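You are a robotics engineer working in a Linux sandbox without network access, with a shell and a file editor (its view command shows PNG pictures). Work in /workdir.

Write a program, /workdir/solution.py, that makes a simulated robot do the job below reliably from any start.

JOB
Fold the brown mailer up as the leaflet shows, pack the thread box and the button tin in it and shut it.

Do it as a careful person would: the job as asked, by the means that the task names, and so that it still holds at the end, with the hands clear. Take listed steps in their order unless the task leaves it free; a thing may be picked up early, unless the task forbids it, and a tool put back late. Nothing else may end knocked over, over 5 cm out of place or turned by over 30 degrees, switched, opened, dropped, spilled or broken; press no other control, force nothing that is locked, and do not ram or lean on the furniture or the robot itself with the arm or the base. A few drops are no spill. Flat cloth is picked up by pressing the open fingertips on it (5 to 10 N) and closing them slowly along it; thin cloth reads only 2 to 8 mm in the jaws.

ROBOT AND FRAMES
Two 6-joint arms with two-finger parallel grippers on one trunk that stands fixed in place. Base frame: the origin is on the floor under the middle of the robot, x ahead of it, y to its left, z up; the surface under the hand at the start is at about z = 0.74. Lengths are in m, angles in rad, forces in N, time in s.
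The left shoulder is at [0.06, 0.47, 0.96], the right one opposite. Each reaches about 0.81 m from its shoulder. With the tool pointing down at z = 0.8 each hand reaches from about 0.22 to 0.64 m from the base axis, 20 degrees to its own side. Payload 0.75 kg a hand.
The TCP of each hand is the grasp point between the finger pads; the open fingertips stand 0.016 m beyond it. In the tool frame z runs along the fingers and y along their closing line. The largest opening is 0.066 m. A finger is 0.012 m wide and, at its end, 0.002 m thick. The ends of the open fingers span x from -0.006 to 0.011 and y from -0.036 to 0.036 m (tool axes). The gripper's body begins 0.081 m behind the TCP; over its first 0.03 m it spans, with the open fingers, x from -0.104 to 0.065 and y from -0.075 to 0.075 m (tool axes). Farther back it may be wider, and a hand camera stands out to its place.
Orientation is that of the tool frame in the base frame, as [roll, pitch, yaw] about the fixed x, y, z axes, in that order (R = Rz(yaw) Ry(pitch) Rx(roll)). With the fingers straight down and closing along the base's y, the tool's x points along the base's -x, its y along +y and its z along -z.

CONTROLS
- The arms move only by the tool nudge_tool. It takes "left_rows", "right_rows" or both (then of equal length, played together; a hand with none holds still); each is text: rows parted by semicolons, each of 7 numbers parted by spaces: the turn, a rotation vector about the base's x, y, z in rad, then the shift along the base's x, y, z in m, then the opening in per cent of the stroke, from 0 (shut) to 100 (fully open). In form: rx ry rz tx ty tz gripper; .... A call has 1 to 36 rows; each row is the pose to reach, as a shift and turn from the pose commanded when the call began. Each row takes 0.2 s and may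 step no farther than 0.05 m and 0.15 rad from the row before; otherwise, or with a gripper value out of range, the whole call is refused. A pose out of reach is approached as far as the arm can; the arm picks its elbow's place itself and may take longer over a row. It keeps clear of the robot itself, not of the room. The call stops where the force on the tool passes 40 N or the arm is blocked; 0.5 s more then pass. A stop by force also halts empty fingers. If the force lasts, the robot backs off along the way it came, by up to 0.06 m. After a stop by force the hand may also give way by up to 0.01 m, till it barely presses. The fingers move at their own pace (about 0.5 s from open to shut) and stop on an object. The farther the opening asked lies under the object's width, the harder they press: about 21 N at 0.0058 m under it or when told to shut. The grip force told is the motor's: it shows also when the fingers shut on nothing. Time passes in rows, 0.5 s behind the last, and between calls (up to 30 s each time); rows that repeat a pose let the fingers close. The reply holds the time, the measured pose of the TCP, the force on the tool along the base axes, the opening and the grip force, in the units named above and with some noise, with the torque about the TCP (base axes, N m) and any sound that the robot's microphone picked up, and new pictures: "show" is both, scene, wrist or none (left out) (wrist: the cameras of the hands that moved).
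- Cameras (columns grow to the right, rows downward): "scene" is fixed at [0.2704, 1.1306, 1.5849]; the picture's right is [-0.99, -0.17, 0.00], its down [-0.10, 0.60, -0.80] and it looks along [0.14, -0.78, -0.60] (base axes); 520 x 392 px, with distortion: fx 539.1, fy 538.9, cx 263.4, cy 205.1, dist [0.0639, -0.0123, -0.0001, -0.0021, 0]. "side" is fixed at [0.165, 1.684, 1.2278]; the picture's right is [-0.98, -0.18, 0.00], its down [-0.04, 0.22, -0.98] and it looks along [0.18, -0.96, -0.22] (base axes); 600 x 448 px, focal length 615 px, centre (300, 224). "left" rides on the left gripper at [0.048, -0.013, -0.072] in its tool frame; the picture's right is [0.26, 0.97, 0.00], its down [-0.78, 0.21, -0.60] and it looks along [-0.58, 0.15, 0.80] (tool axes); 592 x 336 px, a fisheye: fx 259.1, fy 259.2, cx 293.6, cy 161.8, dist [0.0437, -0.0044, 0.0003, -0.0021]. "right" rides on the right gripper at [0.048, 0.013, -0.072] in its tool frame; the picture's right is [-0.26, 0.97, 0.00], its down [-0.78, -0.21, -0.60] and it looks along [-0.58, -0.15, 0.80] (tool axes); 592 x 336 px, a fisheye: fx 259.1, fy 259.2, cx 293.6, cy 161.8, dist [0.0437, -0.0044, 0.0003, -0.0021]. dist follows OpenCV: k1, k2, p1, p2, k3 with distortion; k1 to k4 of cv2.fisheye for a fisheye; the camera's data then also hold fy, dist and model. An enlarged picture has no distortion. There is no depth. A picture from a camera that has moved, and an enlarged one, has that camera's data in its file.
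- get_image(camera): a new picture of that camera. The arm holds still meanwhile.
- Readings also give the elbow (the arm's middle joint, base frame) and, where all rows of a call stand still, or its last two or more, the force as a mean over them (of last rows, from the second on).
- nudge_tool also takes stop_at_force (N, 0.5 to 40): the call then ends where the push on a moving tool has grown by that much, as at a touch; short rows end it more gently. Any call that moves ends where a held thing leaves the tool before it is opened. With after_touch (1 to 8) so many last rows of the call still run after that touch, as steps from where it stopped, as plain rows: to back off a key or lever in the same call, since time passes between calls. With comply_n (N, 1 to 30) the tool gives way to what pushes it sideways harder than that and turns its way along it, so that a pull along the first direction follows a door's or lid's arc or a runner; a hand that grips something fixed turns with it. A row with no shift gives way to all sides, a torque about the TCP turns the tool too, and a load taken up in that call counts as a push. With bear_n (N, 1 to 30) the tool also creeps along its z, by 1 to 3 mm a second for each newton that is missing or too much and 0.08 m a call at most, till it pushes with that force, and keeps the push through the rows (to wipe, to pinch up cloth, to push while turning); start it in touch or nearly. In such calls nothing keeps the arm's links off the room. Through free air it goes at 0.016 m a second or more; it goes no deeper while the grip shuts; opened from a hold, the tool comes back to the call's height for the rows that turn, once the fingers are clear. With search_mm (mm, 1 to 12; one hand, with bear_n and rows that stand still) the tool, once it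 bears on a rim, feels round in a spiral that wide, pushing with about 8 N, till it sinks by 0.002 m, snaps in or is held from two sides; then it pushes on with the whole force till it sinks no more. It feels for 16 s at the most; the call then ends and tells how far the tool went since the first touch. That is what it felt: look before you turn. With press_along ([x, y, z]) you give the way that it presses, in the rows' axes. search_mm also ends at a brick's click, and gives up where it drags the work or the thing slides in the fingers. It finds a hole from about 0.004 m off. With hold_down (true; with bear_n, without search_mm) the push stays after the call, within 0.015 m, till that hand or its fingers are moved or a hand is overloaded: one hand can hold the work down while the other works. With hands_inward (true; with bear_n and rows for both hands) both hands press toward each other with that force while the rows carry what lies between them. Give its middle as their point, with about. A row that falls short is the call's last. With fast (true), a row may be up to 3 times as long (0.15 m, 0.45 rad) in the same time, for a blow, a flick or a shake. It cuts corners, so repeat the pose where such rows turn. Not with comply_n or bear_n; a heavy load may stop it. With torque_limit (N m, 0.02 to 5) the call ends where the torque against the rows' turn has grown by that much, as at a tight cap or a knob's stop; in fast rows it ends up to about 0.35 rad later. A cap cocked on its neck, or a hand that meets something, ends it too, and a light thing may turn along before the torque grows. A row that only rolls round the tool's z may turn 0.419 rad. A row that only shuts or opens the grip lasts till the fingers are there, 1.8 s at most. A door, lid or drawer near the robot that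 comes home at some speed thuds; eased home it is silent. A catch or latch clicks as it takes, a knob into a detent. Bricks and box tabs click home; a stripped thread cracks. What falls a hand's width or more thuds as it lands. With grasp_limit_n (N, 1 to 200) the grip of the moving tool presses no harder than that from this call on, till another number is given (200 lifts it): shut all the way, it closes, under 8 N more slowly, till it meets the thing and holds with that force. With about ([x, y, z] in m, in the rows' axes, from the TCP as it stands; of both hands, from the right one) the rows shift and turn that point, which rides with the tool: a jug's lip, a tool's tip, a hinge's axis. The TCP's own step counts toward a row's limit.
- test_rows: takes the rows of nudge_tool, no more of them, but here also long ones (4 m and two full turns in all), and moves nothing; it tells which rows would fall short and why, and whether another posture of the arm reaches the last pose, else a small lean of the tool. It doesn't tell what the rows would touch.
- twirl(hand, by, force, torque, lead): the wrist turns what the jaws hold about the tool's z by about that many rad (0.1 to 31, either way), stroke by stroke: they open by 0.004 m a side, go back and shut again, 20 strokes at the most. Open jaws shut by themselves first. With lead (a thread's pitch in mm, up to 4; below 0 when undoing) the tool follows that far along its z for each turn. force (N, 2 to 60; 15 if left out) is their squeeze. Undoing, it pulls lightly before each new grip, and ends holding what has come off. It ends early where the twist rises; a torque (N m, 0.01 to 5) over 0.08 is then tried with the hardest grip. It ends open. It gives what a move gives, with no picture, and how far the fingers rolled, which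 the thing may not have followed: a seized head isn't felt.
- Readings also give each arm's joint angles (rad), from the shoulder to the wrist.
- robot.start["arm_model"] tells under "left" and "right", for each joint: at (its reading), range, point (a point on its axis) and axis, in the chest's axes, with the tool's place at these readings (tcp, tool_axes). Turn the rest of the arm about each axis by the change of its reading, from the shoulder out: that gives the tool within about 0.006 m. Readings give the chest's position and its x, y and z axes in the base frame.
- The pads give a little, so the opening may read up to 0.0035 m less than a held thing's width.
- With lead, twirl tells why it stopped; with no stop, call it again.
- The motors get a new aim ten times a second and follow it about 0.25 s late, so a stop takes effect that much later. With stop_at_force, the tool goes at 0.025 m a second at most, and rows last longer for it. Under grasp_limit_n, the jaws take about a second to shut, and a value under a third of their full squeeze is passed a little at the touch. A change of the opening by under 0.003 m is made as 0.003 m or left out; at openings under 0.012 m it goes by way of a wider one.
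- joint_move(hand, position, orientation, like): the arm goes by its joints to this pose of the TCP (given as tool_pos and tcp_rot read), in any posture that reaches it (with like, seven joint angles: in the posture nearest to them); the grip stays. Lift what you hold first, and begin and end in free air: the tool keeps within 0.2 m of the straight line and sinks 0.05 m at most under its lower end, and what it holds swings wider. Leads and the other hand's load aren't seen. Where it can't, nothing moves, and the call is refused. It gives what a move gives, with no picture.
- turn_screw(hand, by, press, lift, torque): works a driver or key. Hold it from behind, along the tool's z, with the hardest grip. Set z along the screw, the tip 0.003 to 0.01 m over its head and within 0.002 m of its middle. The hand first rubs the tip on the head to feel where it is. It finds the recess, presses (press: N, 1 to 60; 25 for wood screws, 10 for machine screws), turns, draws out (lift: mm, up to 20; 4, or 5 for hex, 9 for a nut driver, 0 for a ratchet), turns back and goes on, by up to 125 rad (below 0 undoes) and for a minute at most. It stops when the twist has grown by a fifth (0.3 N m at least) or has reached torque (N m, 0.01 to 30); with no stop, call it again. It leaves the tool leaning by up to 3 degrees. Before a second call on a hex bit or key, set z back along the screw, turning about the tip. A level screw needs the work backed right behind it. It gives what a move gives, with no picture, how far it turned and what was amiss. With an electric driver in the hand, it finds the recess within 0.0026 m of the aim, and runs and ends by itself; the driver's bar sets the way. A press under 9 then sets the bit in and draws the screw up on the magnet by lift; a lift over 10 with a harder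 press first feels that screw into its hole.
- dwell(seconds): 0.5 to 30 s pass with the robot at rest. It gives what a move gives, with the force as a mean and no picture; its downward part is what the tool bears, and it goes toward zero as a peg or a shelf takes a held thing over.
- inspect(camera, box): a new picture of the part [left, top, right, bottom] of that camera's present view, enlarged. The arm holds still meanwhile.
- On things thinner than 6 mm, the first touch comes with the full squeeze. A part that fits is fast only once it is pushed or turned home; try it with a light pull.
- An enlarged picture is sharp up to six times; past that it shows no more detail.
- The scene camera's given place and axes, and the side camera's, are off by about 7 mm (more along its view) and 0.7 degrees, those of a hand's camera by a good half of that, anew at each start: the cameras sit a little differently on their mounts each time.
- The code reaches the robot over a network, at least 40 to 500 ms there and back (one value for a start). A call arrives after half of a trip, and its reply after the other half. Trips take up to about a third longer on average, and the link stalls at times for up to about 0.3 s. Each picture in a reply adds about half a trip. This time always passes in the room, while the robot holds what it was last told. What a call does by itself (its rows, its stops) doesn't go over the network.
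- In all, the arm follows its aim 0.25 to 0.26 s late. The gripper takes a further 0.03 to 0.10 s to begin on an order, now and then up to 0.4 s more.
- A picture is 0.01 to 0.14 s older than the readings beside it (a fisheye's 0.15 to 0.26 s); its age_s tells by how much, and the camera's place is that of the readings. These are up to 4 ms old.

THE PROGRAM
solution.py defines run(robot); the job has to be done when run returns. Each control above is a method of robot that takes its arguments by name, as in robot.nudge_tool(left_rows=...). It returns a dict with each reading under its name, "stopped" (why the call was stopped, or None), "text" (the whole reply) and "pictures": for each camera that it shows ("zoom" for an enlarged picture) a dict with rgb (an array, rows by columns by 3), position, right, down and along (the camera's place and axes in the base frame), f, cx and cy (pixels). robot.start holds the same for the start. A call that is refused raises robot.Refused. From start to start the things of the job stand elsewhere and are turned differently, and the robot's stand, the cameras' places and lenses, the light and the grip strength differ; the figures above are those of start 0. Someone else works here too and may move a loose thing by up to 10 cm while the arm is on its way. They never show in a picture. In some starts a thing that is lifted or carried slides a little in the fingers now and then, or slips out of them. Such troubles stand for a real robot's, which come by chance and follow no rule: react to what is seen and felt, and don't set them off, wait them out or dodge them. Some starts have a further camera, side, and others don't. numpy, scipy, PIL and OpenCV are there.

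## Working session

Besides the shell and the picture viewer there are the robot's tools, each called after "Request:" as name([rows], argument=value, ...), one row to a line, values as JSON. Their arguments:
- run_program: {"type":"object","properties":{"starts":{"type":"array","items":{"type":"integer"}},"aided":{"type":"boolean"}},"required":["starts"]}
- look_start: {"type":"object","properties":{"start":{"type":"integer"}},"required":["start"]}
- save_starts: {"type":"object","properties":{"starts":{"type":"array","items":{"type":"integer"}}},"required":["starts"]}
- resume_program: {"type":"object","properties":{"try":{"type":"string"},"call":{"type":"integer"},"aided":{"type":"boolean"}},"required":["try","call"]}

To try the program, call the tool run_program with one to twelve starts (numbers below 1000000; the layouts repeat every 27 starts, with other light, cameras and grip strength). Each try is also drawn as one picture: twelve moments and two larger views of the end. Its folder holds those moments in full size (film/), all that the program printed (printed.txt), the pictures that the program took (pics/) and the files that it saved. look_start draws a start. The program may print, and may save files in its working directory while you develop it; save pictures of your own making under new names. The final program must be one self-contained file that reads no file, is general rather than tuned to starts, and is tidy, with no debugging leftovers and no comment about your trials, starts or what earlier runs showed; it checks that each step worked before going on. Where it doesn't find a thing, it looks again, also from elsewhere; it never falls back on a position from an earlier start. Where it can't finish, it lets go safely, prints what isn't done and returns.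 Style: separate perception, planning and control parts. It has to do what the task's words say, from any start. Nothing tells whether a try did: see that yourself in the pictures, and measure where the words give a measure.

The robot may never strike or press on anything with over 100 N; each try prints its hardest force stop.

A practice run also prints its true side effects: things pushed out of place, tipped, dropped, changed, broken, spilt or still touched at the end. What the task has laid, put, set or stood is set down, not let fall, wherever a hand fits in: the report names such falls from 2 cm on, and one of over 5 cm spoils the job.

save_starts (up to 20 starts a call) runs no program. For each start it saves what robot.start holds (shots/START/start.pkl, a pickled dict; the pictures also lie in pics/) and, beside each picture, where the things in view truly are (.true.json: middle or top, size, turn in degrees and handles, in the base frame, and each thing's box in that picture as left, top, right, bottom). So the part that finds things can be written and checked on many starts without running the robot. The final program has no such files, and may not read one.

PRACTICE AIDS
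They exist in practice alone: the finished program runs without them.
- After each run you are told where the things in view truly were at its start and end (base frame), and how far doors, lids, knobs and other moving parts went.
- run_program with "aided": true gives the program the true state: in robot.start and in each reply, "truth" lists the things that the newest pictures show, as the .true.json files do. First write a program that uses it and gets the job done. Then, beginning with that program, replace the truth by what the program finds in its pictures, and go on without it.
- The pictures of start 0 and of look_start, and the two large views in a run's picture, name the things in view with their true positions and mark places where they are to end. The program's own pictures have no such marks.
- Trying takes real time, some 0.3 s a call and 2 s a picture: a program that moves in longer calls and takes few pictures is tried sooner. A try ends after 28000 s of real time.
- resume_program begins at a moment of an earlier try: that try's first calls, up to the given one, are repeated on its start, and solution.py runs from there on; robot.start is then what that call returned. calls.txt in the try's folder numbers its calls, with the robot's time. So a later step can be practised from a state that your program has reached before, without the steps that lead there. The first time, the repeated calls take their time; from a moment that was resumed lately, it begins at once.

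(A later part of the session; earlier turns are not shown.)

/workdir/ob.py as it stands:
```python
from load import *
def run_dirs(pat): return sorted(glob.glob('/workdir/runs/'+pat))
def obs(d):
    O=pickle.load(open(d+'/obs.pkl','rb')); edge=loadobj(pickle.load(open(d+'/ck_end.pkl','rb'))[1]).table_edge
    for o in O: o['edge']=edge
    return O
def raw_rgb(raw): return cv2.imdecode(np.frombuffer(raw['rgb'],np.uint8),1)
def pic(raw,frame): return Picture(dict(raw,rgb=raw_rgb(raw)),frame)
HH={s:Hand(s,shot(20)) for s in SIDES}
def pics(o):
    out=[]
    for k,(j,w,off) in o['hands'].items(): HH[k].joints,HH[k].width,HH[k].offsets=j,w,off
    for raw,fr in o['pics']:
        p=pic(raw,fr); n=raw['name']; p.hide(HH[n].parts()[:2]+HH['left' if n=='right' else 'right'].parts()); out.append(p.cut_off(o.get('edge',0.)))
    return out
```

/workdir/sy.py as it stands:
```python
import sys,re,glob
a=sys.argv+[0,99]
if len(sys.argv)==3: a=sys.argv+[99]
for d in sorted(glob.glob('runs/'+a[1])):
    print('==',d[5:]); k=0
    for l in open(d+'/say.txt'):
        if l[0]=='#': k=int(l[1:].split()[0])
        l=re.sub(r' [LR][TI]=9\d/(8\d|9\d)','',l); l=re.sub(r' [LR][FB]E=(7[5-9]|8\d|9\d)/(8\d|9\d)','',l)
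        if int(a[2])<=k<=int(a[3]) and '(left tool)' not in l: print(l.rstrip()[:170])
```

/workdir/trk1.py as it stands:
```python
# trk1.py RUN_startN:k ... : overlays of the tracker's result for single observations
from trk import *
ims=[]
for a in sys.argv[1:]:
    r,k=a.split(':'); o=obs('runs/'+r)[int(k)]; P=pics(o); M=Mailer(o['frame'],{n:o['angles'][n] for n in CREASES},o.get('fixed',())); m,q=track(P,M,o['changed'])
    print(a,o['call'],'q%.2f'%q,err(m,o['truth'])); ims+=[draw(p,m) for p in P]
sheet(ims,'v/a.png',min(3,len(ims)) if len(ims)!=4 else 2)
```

```bash
cd /workdir && python3 sy.py 086_start269 0 8 | cut -c1-170 | tail -50; cat dev.py
```

```text
== 086_start269
 O[37] q0.94 (397 45 y18) d(4 -1 -0)
#0 [37] t72 prise the front wall up
  > drag [37]
 O[60] q0.94 (417 205 y5) d(4 0 -0)
 O[67] q1.00 (416 203 y5) d(6 1 -1)
 O[85] q1.00 (418 202 y4) d(6 1 -1)  front=18/19
#1 [85] t158 fold the front wall
 O[96] q0.99 (423 200 y2) d(5 1 -1)  front=86/85 LFE=-2/-1 RFE=-7/-1
#2 [96] t191 lift the back wall
 O[102] q0.98 (421 197 y2) d(4 -0 -1)  RFE=-2/-1
 O[110] q0.83 (366 218 y-0) d(2 -1 -0)
 O[117] q0.78 (369 217 y0) d(5 -0 -1)
 O[128] q0.86 (374 211 y1) d(6 2 -1)
 O[151] q0.84 (377 202 y-2) d(5 1 -1)  front=86/84 back=46/46 LW=9/?
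#3 [151] t285 fold the back wall
 O[157] q0.68 (377 201 y-1) d(5 1 -0)
 O[161] q0.72 (377 200 y-2) d(5 0 -1)
 O[165] q0.77 (377 201 y-2) d(5 1 -1)
 O[172] q0.72 (376 200 y-1) d(6 1 -1)
 O[174] q0.81 (376 200 y-1) d(6 2 -1)
 O[183] q0.68 (365 199 y3) d(6 1 -1)  back=89/89 lid=0/0
 O[185] q0.67 (365 199 y3) d(6 1 -1)  back=89/89 lid=0/0
 O[187] q0.67 (365 198 y3) d(6 0 -1)  back=89/89 lid=0/0
#4 [187] t364 fold the left back ear in
 O[193] q0.71 (364 198 y3) d(5 1 -1)
 O[197] q0.76 (363 198 y3) d(4 1 -1)
 O[205] q0.81 (374 217 y0) d(6 1 -1)  front=79/86
 O[215] q0.81 (374 216 y1) d(6 1 -0)  front=79/87 back=73/73
#5 [215] t427 fold the left front ear in
 O[225] q0.67 (373 216 y1) d(5 1 -0)  front=78/87 back=73/73 LFE=100/95
 O[227] q0.90 (373 216 y1) d(5 1 -0)  front=83/87 back=73/73
#6 [227] t460 fold the right back ear in
 O[234] q0.78 (374 216 y-0) d(5 0 -0)
 O[243] q0.76 (365 219 y-1) d(3 -0 -0)
 O[251] q0.78 (365 219 y-1) d(3 -1 -0)  back=73/73
#7 [251] t504 fold the right front ear in
 O[259] q0.80 (365 219 y-1) d(3 -1 -0)  back=73/73 RFE=0/86
 RECOVER[259] it did not hold
 O[266] q0.73 (369 217 y0) d(4 0 -1)  front=87/? back=73/?
#8 [266] t538 raise the right side
 O[274] q0.85 (370 216 y-0) d(4 -1 -0)
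 O[287] q0.83 (370 216 y0) d(4 -2 0)  RO=50/?

# ---- development harness
import pickle, zlib, base64, json, traceback
np.set_printoptions(precision=1, suppress=True, linewidth=200)
class Spy:
    def __init__(s, robot, calls=0): s._r=robot; s.start=robot.start; s.Refused=robot.Refused; s.calls=calls; s.log=[]; s.obs=[]; s.truth={}; s.arms=None; s.t=0; s._t(robot.start)
    def _t(s,r):
        s.t=r.get('t',s.t)
        for t in r.get('truth',[]): s.truth[t['name'].replace('brown mailer ','')]=dict(t,call=s.calls)
    def __getattr__(s,n):
        f=getattr(s._r,n)
        def g(**kw):
            r=f(**kw); s.calls+=1; s._t(r)
            e=dict(call=s.calls,fn=n,kw={k:v for k,v in kw.items() if not k.endswith('rows')},moved=[k[:-5] for k in kw if k.endswith('rows')],r={k:v for k,v in r.items() if k!='pictures'},
                   where=[(x.name,x.lineno) for x in traceback.extract_stack()[-8:-1]])
            if s.arms:
                e['hands']={k:dict(aim=h.aim.copy(),cmd=h.command.copy(),heading=h.heading.copy(),trim=h.trim.copy(),offsets=h.offsets.copy(),mount=h.mount.copy(),joints=h.joints.copy(),grip=h.grip) for k,h in s.arms.hands.items()}
                e['frame']=s.job.mailer.frame
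            s.log.append(e)
            if r.get('heard'): say('  [%d] heard %s'%(s.calls,r['heard']))
            if r.get('stopped'): say('  [%d] %s'%(s.calls,'(left tool)' if 'left the tool' in r['stopped'] else r['stopped'][11:70]))
            return r
        return g
LOG=[]
def say(*a): LOG.append(' '.join(map(str,a)))
def checkpoint(job,name):
    A=job.arms; sp=A.robot; r=A.reply; A.robot=A.reply=None
    class P(pickle.Pickler):
        def reducer_override(s,o):
            if isinstance(o,type) and o.__name__ in CLASSES: return str,('@'+o.__name__,)
            if type(o).__name__ in CLASSES and not isinstance(o,type): return dict,(),None,None,iter([('@',type(o).__name__)]+list(o.__dict__.items()))
            return NotImplemented
    with open(f'ck_{name}.pkl','wb') as f: P(f).dump((sp.calls,job))
    A.robot,A.reply=sp,r
CLASSES=('Job','Arms','Hand','Kinematics','Mailer','Good','Skills')
def loadobj(o,seen=None):
    seen={} if seen is None else seen
    if isinstance(o,(dict,list)) and id(o) in seen: return seen[id(o)]
    if isinstance(o,dict) and '@' in o:
        x=seen[id(o)]=object.__new__(globals()[o['@']]); x.__dict__.update({k:loadobj(v,seen) for k,v in o.items() if k!='@'}); return x
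    if isinstance(o,dict): x=seen[id(o)]={}; x.update({k:loadobj(v,seen) for k,v in o.items()}); return x
    if isinstance(o,list): return [loadobj(v,seen) for v in o]
    return o
def begin(robot):
    if STATE:
        calls,o=pickle.loads(zlib.decompress(base64.b64decode(STATE))); job=loadobj(o); sp=Spy(robot,calls); job.arms.robot=sp
    else:
        sp=Spy(robot); job=Job(sp); job.cams={c:{k:v for k,v in d.items() if k!='rgb'} for c,d in robot.start['pictures'].items() if c in('scene','side')}; job.at=0
    sp.arms=job.arms; sp.job=job; return job
def sh(k): return ''.join(w[0] for w in k.split()).upper() if ' ' in k else k
TN={n:n+' wall' for n in('front','back','left outer','right outer','left inner','right inner')}
TN.update({'left top':'left wall top','right top':'right wall top','left wing':'left lid wing','right wing':'right lid wing','tuck':'tuck flap'})
def fing(job,hand,tag=''):
    Mi=inverse(job.mailer.frame); w=hand.width/2+.0003
    f=lambda T:' '.join('(%.0f %.0f %.0f)'%tuple(p) for p in apply(Mi@T,[[0,w,0],[0,-w,0]] if w>.002 else [[0,0,0]])*1000)
    say(' ',hand.side[0],tag,f(hand.tip),'miss (%.0f %.0f %.0f)'%tuple(Mi[:3,:3]@(hand.tip-hand.goal)[:3,3]*1000),'w%.1f'%(hand.width*1000),'F(%.0f %.0f %.0f)'%tuple(Mi[:3,:3]@hand.force))
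def zoom(job,c,half=.24,at=(0,0,.05)):
    p=Picture(dict(job.cams[c],rgb=np.zeros((4,4,3)))); P=apply(job.mailer.frame,at); px=p.project(P); r=p.focal[0]*half/np.linalg.norm(P-p.frame[:3,3])
    W,H=(520,392) if c=='scene' else (600,448)
    b=[int(max(0,px[0]-r)),int(max(0,px[1]-r*.75)),int(min(W,px[0]+r)),int(min(H,px[1]+r*.75))]
    return job.arms.robot.inspect(camera=c,box=b)['pictures']['zoom']
def fresh(job,c0): return {k:t for k,t in job.arms.robot.truth.items() if t['call']>c0}
def angles_of(T): return {n:T[TN.get(n,n)]['now'] for n in PANELS if TN.get(n,n) in T}
def line(T,only=None):
    m=T.get('brown mailer')
    return ('(%.0f %.0f %.0f y%.0f t%.0f) '%(*np.array(m['centre'])*1000,m['yaw']+90,m['tilt']) if m else '(?) ')+' '.join('%s=%.0f'%(sh(n),a) for n,a in angles_of(T).items() if (only is None and abs(a)>2) or (only and only(n,a)))
def snap(job,cams=('side','scene'),half=.17,at=(0,0,.05),tag=''):
    c0=job.arms.robot.calls
    for c in cams:
        if c in job.cams: zoom(job,c,half,at)
    say('  S[%d]'%job.arms.robot.calls,tag,line(fresh(job,c0)))
def jpeg(a): return cv2.imencode('.png',np.asarray(a,np.uint8))[1].tobytes()
look0=Arms.look
def look(self,hand):
    name=hand.side
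    raw={}; P=Picture.__init__
    def init(s,data,frame=None): raw.update(data); P(s,data,frame)
    Picture.__init__=init
    try: p=look0(self,hand)
    finally: Picture.__init__=P
    p.raw=dict(raw,rgb=jpeg(raw['rgb']),name=name); return p
Arms.look=look
def record(job,pictures,kind,changed,T):
    sp=job.arms.robot
    sp.obs.append(dict(call=sp.calls,kind=kind,changed=changed,step=job.at,frame=job.mailer.frame.copy(),angles=dict(job.mailer.angles),fixed=set(job.mailer.fixed),truth=T,holder=job.holder and job.holder.side,
        pics=[(p.raw,p.frame) for p in pictures],hands={k:(h.joints.copy(),h.width,h.offsets) for k,h in job.arms.hands.items()}))
def since(job,n):
    sp=job.arms.robot; return fresh(job,[e['call'] for e in sp.log if e['fn']=='get_image'][-n]-1)
measure0,note0,recover0,track0,locate0=Job.measure,Job.note,Job.recover,track,locate
LAST={}
def track(*a): LAST['t']=track0(*a); return LAST['t']
def measure(job,pictures,changed,enough):
    sp=job.arms.robot; T=since(job,len(pictures)); record(job,pictures,'mailer',changed,T); old=dict(job.mailer.angles)
    ok=measure0(job,pictures,changed,enough); m,q=LAST['t']; t=T.get('brown mailer'); A=angles_of(T); yaw=np.degrees(rotvec(m.frame[:3,:3])[2]); few=len(changed)<9
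    say(' O[%d] q%.2f (%.0f %.0f y%.0f)'%(sp.calls,q,*m.frame[:2,3]*1000,yaw),'d(%.0f %.0f %.0f)'%(*(m.frame[:2,3]-t['centre'][:2])*1000,yaw-t['yaw']-90) if t else '','t%.0f'%t['tilt'] if t and t['tilt']>2 else '',
        ' '.join('%s=%.0f/%s'%(sh(n),a,'%.0f'%A[n] if n in A else '?') for n,a in m.angles.items() if (few and n in changed) or abs(a-old[n])>4 or abs(a-A.get(n,a))>5))
    return ok
def note(job,good,pictures):
    ok=q=note0(job,good,pictures); T=since(job,len(pictures)); record(job,pictures,'good',good.name,T); t=T.get(good.name); f=good.frame
    say(' G[%d]'%job.arms.robot.calls,good.name,'q%.2f'%q,'' if good.frame is None else 'uv(%.0f %.0f)'%tuple(job.place_in_mailer(good)[:2]),
        '' if t is None else 'z%.0f t%.0f'%(t['centre'][2]*1000,t['tilt']),'' if t is None or f is None else 'd(%.0f %.0f %.0f)'%(*(f[:2,3]-t['centre'][:2])*1000,0 if good.round else (np.degrees(rotvec(f[:3,:3])[2])-t['yaw']+90)%180-90))
    return ok
def trouble(e): return '%s %s'%(str(e)[:90],' '.join('%s:%d'%(f.name,f.lineno) for f in traceback.extract_tb(e.__traceback__)[1:] if f.name not in('play','move','follow','line')))
def recover(job,changed):
    import sys; e=sys._getframe(1).f_locals.get('trouble'); say(' RECOVER[%d]'%job.arms.robot.calls,trouble(e) if isinstance(e,Exception) else e)
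    if STRICT: raise RuntimeError('strict')
    recover0(job,changed)
STRICT=False
Job.measure,Job.note,Job.recover=measure,note,recover
read0=Hand.read
def read(s,r): read0(s,r); s.force=np.array(r[s.side+'_ft_force'])
Hand.read=read
Skills.wing_scale=dict.fromkeys(SIDES,1.); Hand.anchored=True; Mailer.fixed=set()
def tell(n):
    f=getattr(Skills,n)
    def g(s,*a,**k): say('  >',n,'[%d]'%s.arms.robot.calls); return f(s,*a,**k)
    setattr(Skills,n,g)
for n in ('catch_side','hold_ear','loosen_side','lay_wing_back','drag','put_back'): tell(n)
def go(job,last=99):
    if job.places is None: job.survey(); job.observe()
    S=job.steps()
    for k,s in enumerate(S):
        if job.at<=k<=last:
            job.at=k; checkpoint(job,'%02d'%k); say('#%d [%d] t%.0f %s'%(k,job.arms.robot.calls,job.arms.robot.t,s[0])); job.carry_out(s); job.at=k+1
    if last==99: job.clear_hands()
def run(robot):
    job=begin(robot); out='DONE'
    try: experiment(job)
    except Exception as e: out='FAILURE %s %s'%(type(e).__name__,trouble(e)); say(out)
    checkpoint(job,'end'); pickle.dump(job.arms.robot.log,open('log.pkl','wb')); pickle.dump(job.arms.robot.obs,open('obs.pkl','wb'))
    open('say.txt','w').write('\n'.join(LOG)+'\n'); print('step',job.at,out[:200])
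```

```bash
cd /workdir && cat trk.py; cat trk2.py; python3 -c "
from trk import *
O=obs('runs/086_start269')
print([(k,o['call']) for k,o in enumerate(O)])
"
```

```text
# trk.py RUNPATTERN [from] [to] : offline tracker check against truth; draws v/a.png for the listed range with -d
from ob import *
import sys,time
def draw(p,m):
    im=np.clip(p.rgb+p.hidden[...,None]*[40,0,40],0,255).astype(np.uint8); im=cv2.resize(im,None,fx=1.5,fy=1.5,interpolation=cv2.INTER_CUBIC)
    for x,y in p.project(m.points(RIM,RIM_PANEL)): cv2.circle(im,(int(x*1.5+.75),int(y*1.5+.75)),0,(0,0,255),-1)
    f,pa,px,n=outer_edges(p,m); o,fd=find_edges(p,px,n,2); hd=fd&False
    for (x,y),a,b in zip(px,fd,hd): cv2.circle(im,(int(x*1.5+.75),int(y*1.5+.75)),1,(0,200,0) if a else (255,255,0) if b else (255,0,0),-1)
    return im[:,150:760]
def err(m,T):
    t=T.get('brown mailer'); s=''
    if t: s='d(%.1f %.1f %.1f)'%(*(m.frame[:2,3]-t['centre'][:2])*1000,np.degrees(rotvec(m.frame[:3,:3])[2])-t['yaw']-90)
    return s+' '+' '.join('%s=%.0f/%.0f'%(sh(n),m.angles[n],a) for n,a in angles_of(T).items() if abs(a-m.angles[n])>2.5)
if __name__=='__main__':
    a=[x for x in sys.argv if x[0]!='-']+[0,0,0]; ims=[]
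    for d in run_dirs(a[1]):
        print(d[-14:])
        for k,o in enumerate(obs(d)):
            if o['kind']!='mailer' or not int(a[2])<=k<=int(a[3] or 999): continue
            P=pics(o); t=time.time(); M=Mailer(o['frame'],{n:o['angles'][n] for n in CREASES},o.get('fixed',()))
            m,q=track(P,M,o['changed'])
            print(k,''.join(x[0]['name'][0] for x in o['pics']),'%.1fs q%.2f'%(time.time()-t,q),[sh(c) for c in o['changed']],err(m,o['truth']))
            if '-d' in sys.argv: ims+=[draw(p,m) for p in P]
    if ims: sheet(ims,'v/a.png',min(3,len(ims)) if len(ims)!=4 else 2)
# trk2.py RUNPAT : tracker statistics against truth, anomalies only
from trk import *
for d in run_dirs(sys.argv[1]):
    D=[];Q=[];out=[]
    for k,o in enumerate(obs(d)):
        t=o['truth'].get('brown mailer')
        if o['kind']!='mailer' or not t or t['tilt']>5: continue
        A=angles_of(o['truth']); M=Mailer(o['frame'],{n:o['angles'][n] for n in CREASES},o.get('fixed',()))
        if any(abs(M.angles[n]-a)>25 and n not in o['changed'] for n,a in A.items() if n not in FLAPS): continue
        m,q=track(pics(o),M,o['changed']); e=np.r_[(m.frame[:2,3]-t['centre'][:2])*1000,np.degrees(rotvec(m.frame[:3,:3])[2])-t['yaw']-90]
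        D.append(e);Q.append(q);out.append((k,o,q,e,' '.join('%s=%.0f/%.0f'%(sh(n),m.angles[n],a) for n,a in A.items() if abs(a-m.angles[n])>(5 if n in('front','back','lid') else 12))))
    med=np.median(D,0); print(d[-14:],len(D),'median',med.round(1),'mad',np.median(np.abs(D-med),0).round(1),'q',np.percentile(Q,[10,50]).round(2))
    for k,o,q,e,s in out:
        if q<.72 or np.abs(e-med).max()>4 or s: print('  ',k,'#%d'%o['step'],''.join(x[0]['name'][0] for x in o['pics']),'q%.2f'%q,(e-med).round(0),s)
[(0, 37), (1, 60), (2, 67), (3, 85), (4, 96), (5, 102), (6, 110), (7, 117), (8, 128), (9, 151), (10, 157), (11, 161), (12, 165), (13, 172), (14, 174), (15, 183), (16, 185), (17, 187), (18, 193), (19, 197), (20, 205), (21, 215), (22, 225), (23, 227), (24, 234), (25, 243), (26, 251), (27, 259), (28, 266), (29, 274), (30, 287), (31, 293), (32, 295), (33, 297), (34, 304), (35, 308), (36, 312), (37, 320), (38, 322), (39, 324), (40, 331), (41, 333), (42, 335), (43, 354), (44, 356), (45, 358), (46, 365), (47, 369), (48, 373), (49, 377), (50, 381), (51, 385), (52, 389), (53, 393), (54, 397)]
```

```bash
cd /workdir && python3 trk1.py 086_start269:48
```

```text
086_start269:48 373 q0.44 d(3.7 -0.4 -0.5) LFE=84/94 RT=84/93 RI=96/86
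```

View /workdir/v/a.png

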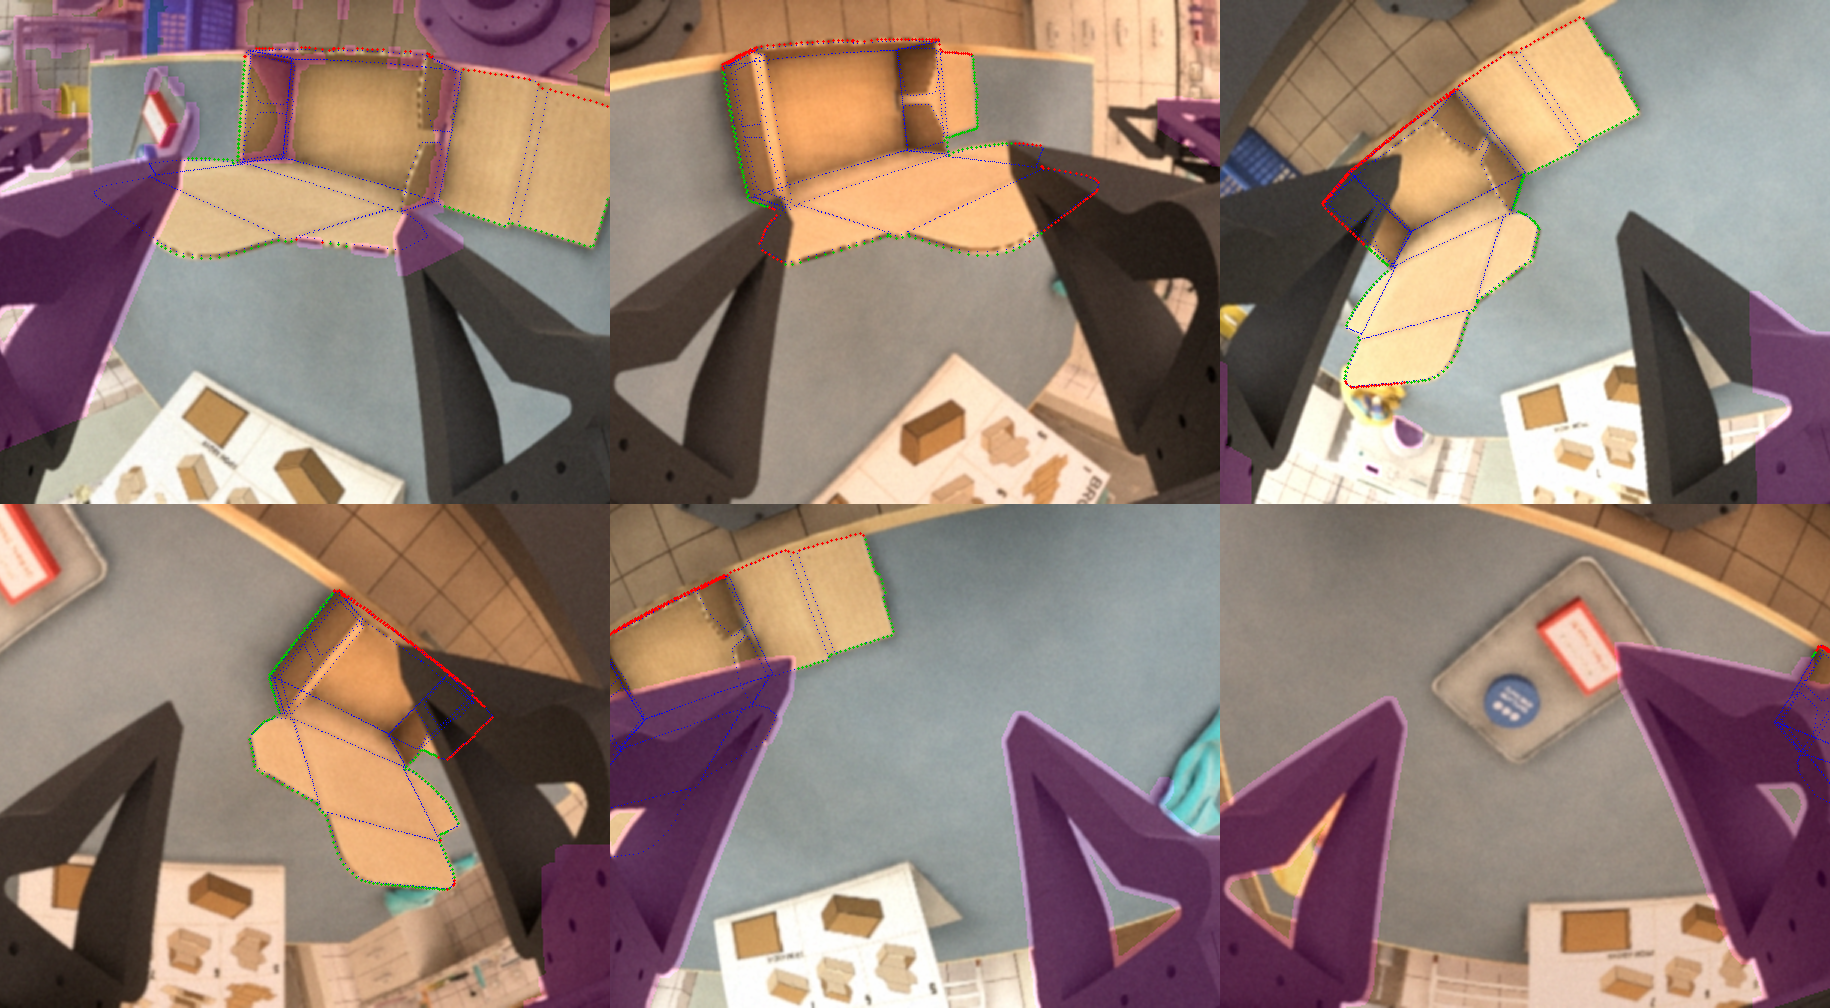

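```bash
cd /workdir && cat ob.py; cat src/d_planning.py
```

```text
from load import *
def run_dirs(pat): return sorted(glob.glob('/workdir/runs/'+pat))
def obs(d):
    O=pickle.load(open(d+'/obs.pkl','rb')); edge=loadobj(pickle.load(open(d+'/ck_end.pkl','rb'))[1]).table_edge
    for o in O: o['edge']=edge
    return O
def raw_rgb(raw): return cv2.imdecode(np.frombuffer(raw['rgb'],np.uint8),1)
def pic(raw,frame): return Picture(dict(raw,rgb=raw_rgb(raw)),frame)
HH={s:Hand(s,shot(20)) for s in SIDES}
def pics(o):
    out=[]
    for k,(j,w,off) in o['hands'].items(): HH[k].joints,HH[k].width,HH[k].offsets=j,w,off
    for raw,fr in o['pics']:
        p=pic(raw,fr); n=raw['name']; p.hide(HH[n].parts()[:2]+HH['left' if n=='right' else 'right'].parts()); out.append(p.cut_off(o.get('edge',0.)))
    return out
# ---------------------------------------------------------------- planning

def survey_poses(hand, mailer):
    """Poses that show the blank to a hand's camera from differing postures."""
    spot = apply(mailer, [0.03, 0.03 * SIDES[hand.side], 0])
    way = spot - hand.kinematics.shoulder
    facing = rot(UP * np.arctan2(way[1], way[0]))
    poses = []
    for back, aside, spin, distance in [(10, 0, 0, 0.14), (35, -20, 60, 0.12), (0, 15, 100, 0.11),
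                                        (35, 0, 0, 0.09), (30, 25, -50, 0.12), (5, -20, -100, 0.11)]:
        for more in [*range(0, 60, 5), -10, -20, -30]:
            rotation = facing @ attitude((-back - more, aside), spin)
            tip = pose(rotation, spot - rotation[:, 2] * (distance + abs(more) * MM))
            if ease(hand, [tip]) > 0.1 and tip[2, 3] > TABLE_Z + 0.06:
                poses.append(tip)
                break
    return poses


def drawn_back(tip, distance):
    return shifted(tip, -distance * tip[:3, 2])


def ease(hand, way):
    """How safely a hand can follow straight lines through the poses; below 0 it cannot."""
    tips = [between(a, b, part) for a, b in zip(way, way[1:]) for part in (0, 0.25, 0.5, 0.75)] + [way[-1]]
    rows = [hand.joints_for(tip) for tip in tips]
    margin = min(hand.kinematics.margin(joints) for joints in rows)
    if margin < 0 or np.abs(np.diff(rows + rows[-1:], axis=0)).max() > 0.7:
        return -1.0
    return min(margin, 10 * min(platform_distance(hand_points(tip, OPENING)) for tip in tips) - 0.01)


def easiest(options, rate, enough=0.15):
    """The first option that rates well enough, else the best."""
    best = (0.0, None)
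    for option in options:
        rating = rate(option)
        if rating >= enough:
            return option
        best = max(best, (rating, option), key=lambda pair: pair[0])
    if best[1] is None:
        raise Failure("a place is out of the hand's reach")
    return best[1]


def arm_solid(hand, joints):
    """Points of a hand and its forearm, and their radii."""
    tip, axes = hand.tip_at(joints), hand.kinematics.chain(joints)[1]
    points = np.vstack([hand_points(tip, hand.grip * OPENING / 100), apply(tip, hand.load)])
    forearm = np.linspace(axes[2], axes[4], 10)
    return np.vstack([points, forearm]), np.r_[np.zeros(len(points)), np.full(len(forearm), 0.04)]


def clearance(hand, joints, mailer, other):
    """The least distance of an arm from the mailer, the other arm, the platform and low things on the table."""
    (points, radii), (others, other_radii) = arm_solid(hand, joints), arm_solid(other, other.aim)
    gaps, nearest = cKDTree(others).query(points)
    return min((mailer.distance(points) - radii).min(), (gaps - radii - other_radii[nearest]).min(),
               platform_distance(points), points[:, 2].min() - TABLE_Z - 0.02)


def rest_pose(hand):
    side = SIDES[hand.side]
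    return pose(attitude(spin=-30 * side), (0.34, 0.33 * side, 0.98))


def watch_poses(hand, mailer):
    """Poses beside the mailer from which the hand's camera sees all of it, the best first."""
    side, (x, y) = SIDES[hand.side], mailer.frame[:2, 3]
    nearer = np.clip(x - 0.05, 0.28, 0.34)
    poses = [pose(attitude((15, 45 * side), -15 * side), (x + 0.01, y + 0.125 * side, TABLE_Z + 0.21)),
             pose(attitude((0, 15 * side), -50 * side), (nearer, y + 0.2 * side, TABLE_Z + 0.225)),
             rest_pose(hand)]
    if mailer.angles["lid"] > 45:  # only a low view shows how far the lid stands over the walls
        poses.insert(0, pose(attitude((12, 68 * side), -15 * side), (x - 0.005, y + 0.19 * side, TABLE_Z + 0.125)))
    return ([tip for tip in poses if hand.margin(tip) > 0.08] + poses[-1:] * 2)[:3]


def look_down_pose(hand, spot):
    """A pose that shows a spot on the table to the hand's camera, clear of its fingers."""
    way = np.append(unit((hand.kinematics.shoulder - spot)[:2]), 0)
    rotations = [attitude(lean * way[:2], spin) for lean in (15, 30, 45) for spin in (180, 90 * SIDES[hand.side])]
    spots = [spot + way * max(0, np.linalg.norm((hand.kinematics.shoulder - spot)[:2]) - reach) for reach in (1, 0.6)]
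    return easiest([drawn_back(pose(rotation, spot), 0.19) for spot in spots for rotation in rotations], hand.margin)


def front_grasp(hand, mailer, angle):
    """The pose in which a hand straddles the front wall, when this stands at that angle."""
    side, u = SIDES[hand.side], -51.5 - 48 / np.tan(np.radians(angle))
    return mailer.tool((u, 28 * side, 42), (0, 38 if side > 0 else -45), -90 * side)


def side_grasp(hand, mailer):
    """The pose in which a hand straddles its finished side wall; the left hand stays clear of the folded wing."""
    u, lean, spin = (-22, 35, 0) if hand.side == "left" else (0, 17, 180)
    return mailer.tool((u, 84 * SIDES[hand.side], 44), (-lean, 0), spin)


def choose_slide(hands, mailer, target):
    """The hand and the wall by which to slide the mailer; a hand at the front wall would touch a folded wing."""
    def rate(option):
        hand, wall = option
        if wall == "side":
            grasp, end = side_grasp(hand, mailer), side_grasp(hand, Mailer(target))
        else:
            grasp, end = front_grasp(hand, mailer, mailer.angles["front"]), front_grasp(hand, Mailer(target), 90)
        return ease(hand, [drawn_back(grasp, 0.045), grasp, end])

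    by_side = [(hand, "side") for hand in hands if hand.side == "left" and mailer.angles["left wing"] > 45]
    return easiest(by_side + [(hand, "front") for hand in hands], rate, 0.1)


def way_down(mailer, hold):
    """Poses that bring the fingertips down on the flat card at a spot, with a lean and a spin."""
    over = mailer.tool((*hold[0], 12), *hold[1:])
    return [shifted(drawn_back(over, 0.04), 0.03 * UP), over, shifted(over, -9 * MM * UP)]


def flat_hold(hand, mailer):
    """Where the right hand bears on the flat right side, out of the way of the walls."""
    holds = [((-15, -129), (lean, -41), 89) for lean in (0, -8, -16, -24)]
    return easiest(holds, lambda hold: ease(hand, way_down(mailer, hold)), 0.1)


def drag_holds(hands, mailer, target):
    """For each hand that can, where it bears on its own side of the flat blank all the way to the target."""
    def spare_ease(hand, hold):
        return min(ease(hand, way_down(end, hold)) for end in (mailer, Mailer(target))) - 0.1

    spots = {"left": [(25, 120), (25, 60), (25, 0)], "right": [(25, -130), (25, -185), (-25, -185)]}
    holds = {}
    for hand in hands:
        side = SIDES[hand.side]
        options = [(spot, (ahead, aside * side), -89 * side)
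                   for spot in spots[hand.side] for ahead in (0, 12, -12, -24) for aside in (10, 25, 41)]
        with suppress(Failure):
            holds[hand] = easiest(options, partial(spare_ease, hand), 0.05)
    if not holds:
        raise Failure("the mailer lies out of reach")
    return holds


def grasps_of(good):
    """Grasps across a good, first those that lean as the hand must lean in the mailer."""
    return [good.frame @ pose(rot(UP * np.radians(turn)) @ attitude((-lean, 0), 180), 7 * MM * UP)
            for lean in (17, 9, 0) for turn in range(0, 360, 30 if good.round else 180)]


def grasp_ease(hand, mailer, grasp):
    """How safely a hand can come down to a grasp, past the mailer."""
    way = [shifted(grasp, rise * UP) for rise in (0.08, 0.04, 0)]
    return min(ease(hand, way), 15 * (min(mailer.distance(hand_points(tip, OPENING)).min() for tip in way) - 0.01))


def choose_grasp(hand, good, mailer):
    return easiest(grasps_of(good), partial(grasp_ease, hand, mailer), 0.25)


def corner_spots(lid, tuck, radius=30):
    """Spots in mm on the outer faces of tuck flap and lid, near their crease, when they stand at those angles."""
    frames = panel_frames({"back": 90, "lid": lid, "tuck": tuck})
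    return [apply(frames[name], np.array([210.2 + beyond, 15, -1.5]) * MM) / MM
            for name, beyond in (("tuck", radius), ("lid", -radius))]


def on_lid(mailer, lid, lean, width=66):
    """A pose with the rear finger on the lid, and the opening in mm."""
    return mailer.tool(corner_spots(lid, 90)[1], (-lean, 0), -90, width / 2), width


def work_places(table_edge, z):
    """Where the mailer is to lie for prising up its front wall, for the work on its flat sides and for
    the rest: clear of the platform, the table's edge and the tray, and within both hands' reach."""
    first, second, third = np.maximum([0.378, 0.372, 0.355], table_edge + np.array([0.14, 0.07, 0.07]))
    return [flat_pose(x, y, 0, z) for x, y in ((first, 0.215), (second, 0.215), (third, 0.095 - (third - 0.355) / 2))]


def lies_at(mailer, place, distance, degrees):
    offset = inverse(place) @ mailer.frame
    return np.linalg.norm(offset[:2, 3]) < distance and abs(rotvec(offset[:3, :3])[2]) < np.radians(degrees)


def behind_back_wall(angle, radius, v, gap):
    """A point in mm behind the back wall or the lid, when these stand at that angle."""
    sine, cosine = np.sin(np.radians(angle)), np.cos(np.radians(angle))
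    return 51.5 + radius * cosine + gap * sine, v, radius * sine - gap * cosine


def plan_travel(hand, tip, mailer, other):
    """Postures through which a hand gets to a pose, by the joints' direct ways, without touching anything."""
    side, here = SIDES[hand.side], hand.goal
    shifts, rest = ([0, 0, 0.06], [0, 0.08 * side, 0.06], [0, 0.15 * side, 0.12]), rest_pose(hand)
    pairs = [(shifted(here, shift), shifted(tip, shift)) for shift in shifts]
    routes = [(), *((via,) for pair in pairs for via in pair), *pairs, (rest,), *((a, rest, b) for a, b in pairs)]
    routes = [[*map(hand.joints_for, route), hand.joints_near(tip)] for route in routes]
    routes = [route for route in routes if min(map(hand.kinematics.margin, route)) > 0]

    def room(route):
        return min(clearance(hand, joints, mailer, other) for a, b in zip([hand.aim] + route, route)
                   for joints in np.linspace(a, b, int(np.abs(b - a).max() / 0.1) + 3))

    if not routes:
        raise Failure(f"the {hand.side} hand cannot reach {np.round(tip[:3, 3], 2)}")
    at_ends = min(clearance(hand, joints, mailer, other) for joints in (hand.aim, routes[0][-1]))
    return easiest(routes, lambda route: 1 + room(route), 1 + min(0.015, at_ends - 2 * MM))


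# For each ear, the hand's lean as it begins to push, its lean at the end, and its spin.
EAR_ATTITUDES = {"left back ear": ((8, 49), (-18, 47), -180), "right back ear": ((-2, -51), (-12, -47), 0),
                 "left front ear": ((15, 45), (15, 45), -180), "right front ear": ((14, -47), (9, -49), 222)}


def beside_ear(hand, mailer, end, angle, radius=35, gap=3):
    """The pose of the shut fingers behind an ear that stands at that angle. They rise as it
    turns and touch it with their tips only, so that its lower edge stays off the card."""
    name, part = f"{hand.side} {end} ear", np.clip(angle / 60, 0, 1)
    first, last, spin = EAR_ATTITUDES[name]
    flat = ((67 + 8 * part) * (1 if end == "back" else -1), SIDES[hand.side] * (84.8 + radius), -gap)
    u, v, z = apply(panel_frames({**mailer.angles, name: angle})[name], np.array(flat) * MM) / MM
    return mailer.tool((u, v, max(z, 15)), np.add(first, part * np.subtract(last, first)), spin)


def astride_wing(hand, mailer, u, v):
    """A pose of the open hand about a wing of the upright lid, with its rear finger at that place in mm."""
    side = SIDES[hand.side]
    return mailer.tool((u, v * side, 112), (0, 48 * side), -90 * side, 33 * side)


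def astride_side(hand, mailer, v, z, width, spin=0, lean=0):
    """A pose of the hand about a side, with its inner finger at that place in mm, and the opening."""
    side = SIDES[hand.side]
    return mailer.tool((-12, side * v, z), (-8, lean * side), (spin - 180) * side, side * width / 2), width


def outside_side(hand, mailer, v, z, width, tilt):
    """The same with the outer finger at that place; as `tilt` goes from 0 to 1, the inner one rises over the side."""
    side = SIDES[hand.side]
    lean, spin = (11 * tilt - 8, 32 * tilt * side), (30 * tilt - 180) * side
    return mailer.tool((-12 - 16 * tilt, side * v, z), lean, spin, -side * width / 2), width


def search_spots(mailer):
    """Spots to look at for a lost good: a grid over the right hand's reach, from its middle out, then the mailer."""
    grid = [np.array([x, y, TABLE_Z]) for y in (-0.21, -0.07, -0.35) for x in (0.33, 0.48)]
    return grid + [mailer.frame[:3, 3]]
```

```bash
cd /workdir && cat src/e_control.py
```

```text
# ---------------------------------------------------------------- control: the arms

FRICTION = np.array([3, 13, 11, 6, 8, 8]) * 1e-3  # how far each joint trails its command, rad
STIFFNESS = np.array([45, 265, 227, 10.4, 37, 10.4])  # N m a radian
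MOST_TRIM = np.array([0.08, 0.03, 0.03, 0.2, 0.08, 0.08])  # as much as some 10 N at the fingertips need
ROW_TIME = 0.2
NO_LOAD = np.zeros((0, 3))


def step_length(a, b):
    """The step between two poses, as a part of the longest that a row may take."""
    return max(np.linalg.norm((b - a)[:3, 3]) / 0.048, np.linalg.norm(rotvec(b[:3, :3] @ a[:3, :3].T)) / 0.145)


def short_steps(commands, steps):
    """The steps (for each hand a pose and a grip), with the too long ones split."""
    out = []
    for step in steps:
        parts = int(max(step_length(commands[hand], step[hand][0]) for hand in step)) + 1
        out += [{hand: (between(commands[hand], goal, (i + 1) / parts), grip) for hand, (goal, grip) in step.items()}
                for i in range(parts)]
        commands = {hand: goal for hand, (goal, _) in step.items()}
    return out


class Hand:
    """One arm. Poses given to it are true poses of the point between the fingertips."""

    def __init__(self, side, start):
        self.side = side
        self.kinematics = Kinematics(start, side)
        self.offsets, self.trim, self.heading = np.zeros(6), np.zeros(6), np.zeros(6)
        self.push, self.pushing_finger = np.zeros(3), 0
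        self.load = NO_LOAD  # points of what the hand carries
        self.read(start)
        self.aim, self.grip, self.anchored = self.joints.copy(), 100.0, False
        self.told_mount = inverse(self.kinematics.forward(self.joints)) @ Picture(start["pictures"][side]).told
        self.mount = self.seen_mount = self.told_mount
        self.mount_weight = np.diag(1 / MOUNT_SPREAD)
        self.command = self.kinematics.forward(self.joints + self.sag(self.joints))

    def read(self, reply):
        self.joints = np.array(reply[f"{self.side}_joint angles"])[Kinematics.JOINTS]
        self.width = reply[f"{self.side}_gripper_width"]
        if self.width < 0.03:  # narrower than any good
            self.load = NO_LOAD

    def tip_at(self, joints):
        return self.kinematics.forward(joints + self.offsets) @ pose(position=TIP)

    def joints_for(self, tip):
        joints = self.kinematics.solve(tip @ pose(position=-TIP))
        return None if joints is None else joints - self.offsets

    def joints_near(self, tip):
        """Joint angles for a pose; at the end of the arm's reach or by the platform, for that pose leaned a little."""
        def room(pose_):
            return min(self.margin(pose_), 10 * platform_distance(hand_points(pose_, self.grip * OPENING / 100)) - 0.04)

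        leaned = tip
        for lean in np.radians([2, 4, 6, 8]):
            if room(leaned) > 0.04:
                break
            axes = [rot(UP * way) @ [lean, 0, 0] for way in np.radians(range(0, 360, 30))]
            leaned = max((turn_about(tip[:3, 3], axis) @ tip for axis in axes), key=room)
        return self.joints_for(leaned)

    def margin(self, tip):
        return self.kinematics.margin(self.joints_for(tip))

    @property
    def tip(self):
        return self.tip_at(self.joints)

    @property
    def goal(self):
        return self.tip_at(self.aim)

    @property
    def camera(self):
        return self.kinematics.forward(self.joints + self.offsets) @ self.mount

    def parts(self):
        """Points of the convex parts of hand and forearm, as they stand."""
        elbow, _, wrist = self.kinematics.chain(self.joints)[1][2:5]
        forearm = np.linspace(elbow, wrist, 6)[:, None] + 0.04 * np.vstack([np.eye(3), -np.eye(3)])
        return hand_parts(self.tip, self.width) + [forearm.reshape(-1, 3)]

    def sag(self, joints):
        """What to add to the joints' command against their sagging under the arm's weight."""
        upper, fore = np.sin(joints[1] + self.kinematics.crook), np.sin(joints[1] + joints[2])
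        return -np.array([0, 0.012 * upper + 0.009 * fore, 0.007 * fore, 0, 0, 0])

    def strain(self, joints):
        """What to add to the joints' command so that the pushing finger exerts its push."""
        lever = self.kinematics.forward(joints)[:3, :3] @ (TIP + [0, self.pushing_finger * self.width / 2, 0])
        return self.kinematics.jacobian(joints).T @ np.r_[self.push, np.cross(lever, self.push)] / STIFFNESS

    def command_for(self, joints):
        """Take `joints` as the next aim; the pose to command for it, leading each joint by its friction."""
        slack = 0.03 if np.linalg.norm(self.push) > 3 else 0.003  # a loaded joint is slow to change its friction's sign
        self.heading = np.clip(self.heading + (joints - self.aim) / slack, -1, 1)
        self.aim = joints
        lead = self.sag(joints) + self.strain(joints) + self.trim + FRICTION * self.heading
        return self.kinematics.forward(joints + lead)

    def rows(self, steps):
        """The text of one call's rows, from pairs of a pose to command and a grip."""
        begin, self.command = self.command, steps[-1][0]
        rows = [(*rotvec(c[:3, :3] @ begin[:3, :3].T), *(c - begin)[:3, 3], grip) for c, grip in steps]
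        return ";".join(" ".join(f"{x:.6f}" for x in row) for row in rows)

    def halted(self):
        """A stop has made the measured pose the commanded one."""
        self.aim, self.command = self.joints.copy(), self.kinematics.forward(self.joints)
        self.trim, self.push = np.zeros(6), np.zeros(3)

    def correct(self, bearing, gain=0.8):
        """Trim the command by what the hand misses of its aim, except along the direction it bears on."""
        level = self.joints_for(shifted(self.goal, bearing * (bearing @ (self.tip - self.goal)[:3, 3])))
        miss = (self.aim if level is None else level) - self.joints
        overshot = (miss * self.heading < 0) & (np.abs(miss) > 0.002)
        self.heading = np.where(overshot, -np.sign(self.heading), self.heading)
        self.trim = np.clip(self.trim + gain * miss * np.where(overshot, 0.5, 1), -MOST_TRIM, MOST_TRIM)

    def row_counts(self, tips, speed):
        counts = []
        for a, b in zip([self.goal, *tips], tips):
            turn = np.linalg.norm(rotvec(b[:3, :3] @ a[:3, :3].T))
            way = max(np.linalg.norm((b - a)[:3, 3]), turn * 0.1)
            counts.append(max(1, int(np.ceil(max(way / (speed * ROW_TIME), turn / 0.1) - 0.01))))
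        return counts

    def line(self, tips, speed=0.1):
        """Joint angles, row by row, along straight lines through the poses."""
        rows = [self.joints_near(between(a, b, (k + 1) / count))
                for a, b, count in zip([self.goal, *tips], tips, self.row_counts(tips, speed)) for k in range(count)]
        if min(self.kinematics.margin(joints) for joints in rows) < 0:
            raise Failure(f"the {self.side} hand cannot reach {np.round(tips[-1][:3, 3], 3)}")
        return rows

    def swing(self, postures):
        """Joint angles, row by row, on the joints' direct ways through the postures."""
        rows = []
        for a, b in zip([self.aim] + postures, postures):
            rates = [self.kinematics.jacobian(joints) @ (b - a) for joints in np.linspace(a, b, 5)]
            count = int(max(max(np.linalg.norm(r[:3]) / 0.033, np.linalg.norm(r[3:]) / 0.11) for r in rates)) + 1
            rows += list(np.linspace(a, b, count + 1)[1:])
        return rows


class Arms:
    """Both arms and the cameras."""

    def __init__(self, robot):
        self.robot = robot
        self.hands = {side: Hand(side, robot.start) for side in SIDES}
        self.left, self.right = self.hands["left"], self.hands["right"]
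        self.reply, self.clicks = None, 0

    def call(self, control, **arguments):
        """Use one of the robot's moving controls and take in its readings."""
        try:
            self.reply = getattr(self.robot, control)(**arguments)
        except self.robot.Refused as refusal:
            raise Stopped(f"a move was refused: {refusal}") from refusal
        self.clicks += "click" in (self.reply.get("heard") or "")
        for hand in self.hands.values():
            hand.read(self.reply)

    def anchor(self, hand, command=None):
        """Make the commanded pose known by giving it outright; where that is refused, the measured one has to do."""
        command = hand.command_for(hand.aim) if command is None else command
        hand.command, hand.anchored = hand.kinematics.forward(hand.joints), False
        with suppress(Stopped):
            self.call("joint_move", hand=hand.side, position=command[:3, 3].tolist(),
                      orientation=Rotation.from_matrix(command[:3, :3]).as_euler("xyz").tolist(),
                      like=np.insert(hand.joints, 2, 0.0).tolist())
            hand.anchored = not self.reply["stopped"]
            hand.command = command if hand.anchored else hand.kinematics.forward(hand.joints)

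    def give_up(self, reason):
        """A stop has reset both hands' commands."""
        for hand in self.hands.values():
            hand.halted()
            self.anchor(hand)
        raise Stopped(reason)

    def play(self, paths, grips=None, **options):
        """Run rows of joint angles; `paths` maps hands to their rows, `grips` gives a grip for each row."""
        steps = []
        for k in range(max(len(path) for path in paths.values())):
            for hand in paths if grips is not None else ():
                hand.grip = grips[k]
            steps.append({hand: (hand.command_for(path[min(k, len(path) - 1)]), hand.grip)
                          for hand, path in paths.items()})
        while steps:
            steps = short_steps({hand: hand.command for hand in steps[0]}, steps)
            rows = {f"{hand.side}_rows": hand.rows([step[hand] for step in steps[:36]]) for hand in steps[0]}
            self.call("nudge_tool", **rows, **options)
            stopped, done = self.reply["stopped"] or "", 36
            if "left the tool" in stopped:
                done = int(stopped.split("row ")[1].split()[0])
                steps = self.take_up(steps, done)
            elif stopped or "out of reach" in self.reply["text"]:
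                self.give_up(stopped or "a hand could not follow its way")
            else:
                steps = steps[done:]

    def take_up(self, steps, done):
        """Card that slides between the fingers stops a call and resets both hands' commands: restore
        them, and give the steps that remain."""
        idle = {hand: (hand.command, hand.grip) for hand in self.hands.values() if hand not in steps[0]}
        for hand in idle:
            self.anchor(hand, hand.kinematics.forward(hand.joints))
        for hand, (command, _) in steps[done - 1].items():
            self.anchor(hand, command)
        return [{**step, **idle} for step in steps[done:] or steps[-1:]]

    def move(self, hand, *tips, speed=0.1, widths=None, **options):
        """Go along straight lines through the poses, with the fingers `widths` apart at them."""
        grips = None
        if widths is not None:
            ends = np.cumsum([0, *hand.row_counts(tips, speed)])
            at_ends = [hand.grip, *(100 * np.array(widths) / OPENING)]
            grips = np.interp(np.arange(ends[-1]) + 1, ends, at_ends).clip(0, 100)
        self.play({hand: hand.line(tips, speed)}, grips, **options)

    def move_together(self, tips, speed):
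        """Take hands along straight lines to their poses, in step."""
        count = max(hand.row_counts([tip], speed)[0] for hand, tip in tips.items())
        self.play({hand: hand.line([between(hand.goal, tip, (k + 1) / count) for k in range(count)], 2 * speed)
                   for hand, tip in tips.items()})

    def other(self, hand):
        return self.right if hand is self.left else self.left

    def travel(self, hand, tip, mailer):
        """Go to a pose through free air."""
        hand.trim, hand.push = np.zeros(6), np.zeros(3)
        self.play({hand: hand.swing(plan_travel(hand, tip, mailer, self.other(hand)))})
        if not hand.anchored or np.linalg.norm((hand.tip - hand.goal)[:3, 3]) > 0.014:
            self.anchor(hand)

    def set_grip(self, hand, width, **options):
        hand.grip = float(np.clip(100 * width / OPENING, 0, 100))
        self.play({hand: [hand.aim] * 3}, **options)

    def settle(self, hand, bearing=np.zeros(3)):
        """Trim the command until the hand is where it is aimed, except along the direction it bears on."""
        for _ in range(2):
            miss = (hand.tip - hand.goal)[:3, 3]
            if np.linalg.norm(miss - bearing * (bearing @ miss)) < 2 * MM:
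                break
            hand.correct(bearing)
            self.play({hand: [hand.aim]})

    def press(self, hand, force, finger=0, aside=0):
        """Bear down where the hand stands with about that force, and push with the vector `aside`."""
        hand.push, hand.pushing_finger = aside - UP * force, finger
        hand.heading = np.clip(hand.strain(hand.aim) / FRICTION, -1, 1)
        self.play({hand: [hand.aim] * 2})

    def wait(self, seconds):
        self.call("dwell", seconds=seconds)
        if self.reply["stopped"]:
            self.give_up(self.reply["stopped"])

    def look(self, hand):
        picture = Picture(self.robot.get_image(camera=hand.side)["pictures"][hand.side], hand.camera)
        picture.hide(hand.parts()[:2] + self.other(hand).parts())
        return picture

    def look_over_scene(self):
        picture = Picture(self.robot.get_image(camera="scene")["pictures"]["scene"])
        picture.hide(self.left.parts() + self.right.parts())
        return picture
```

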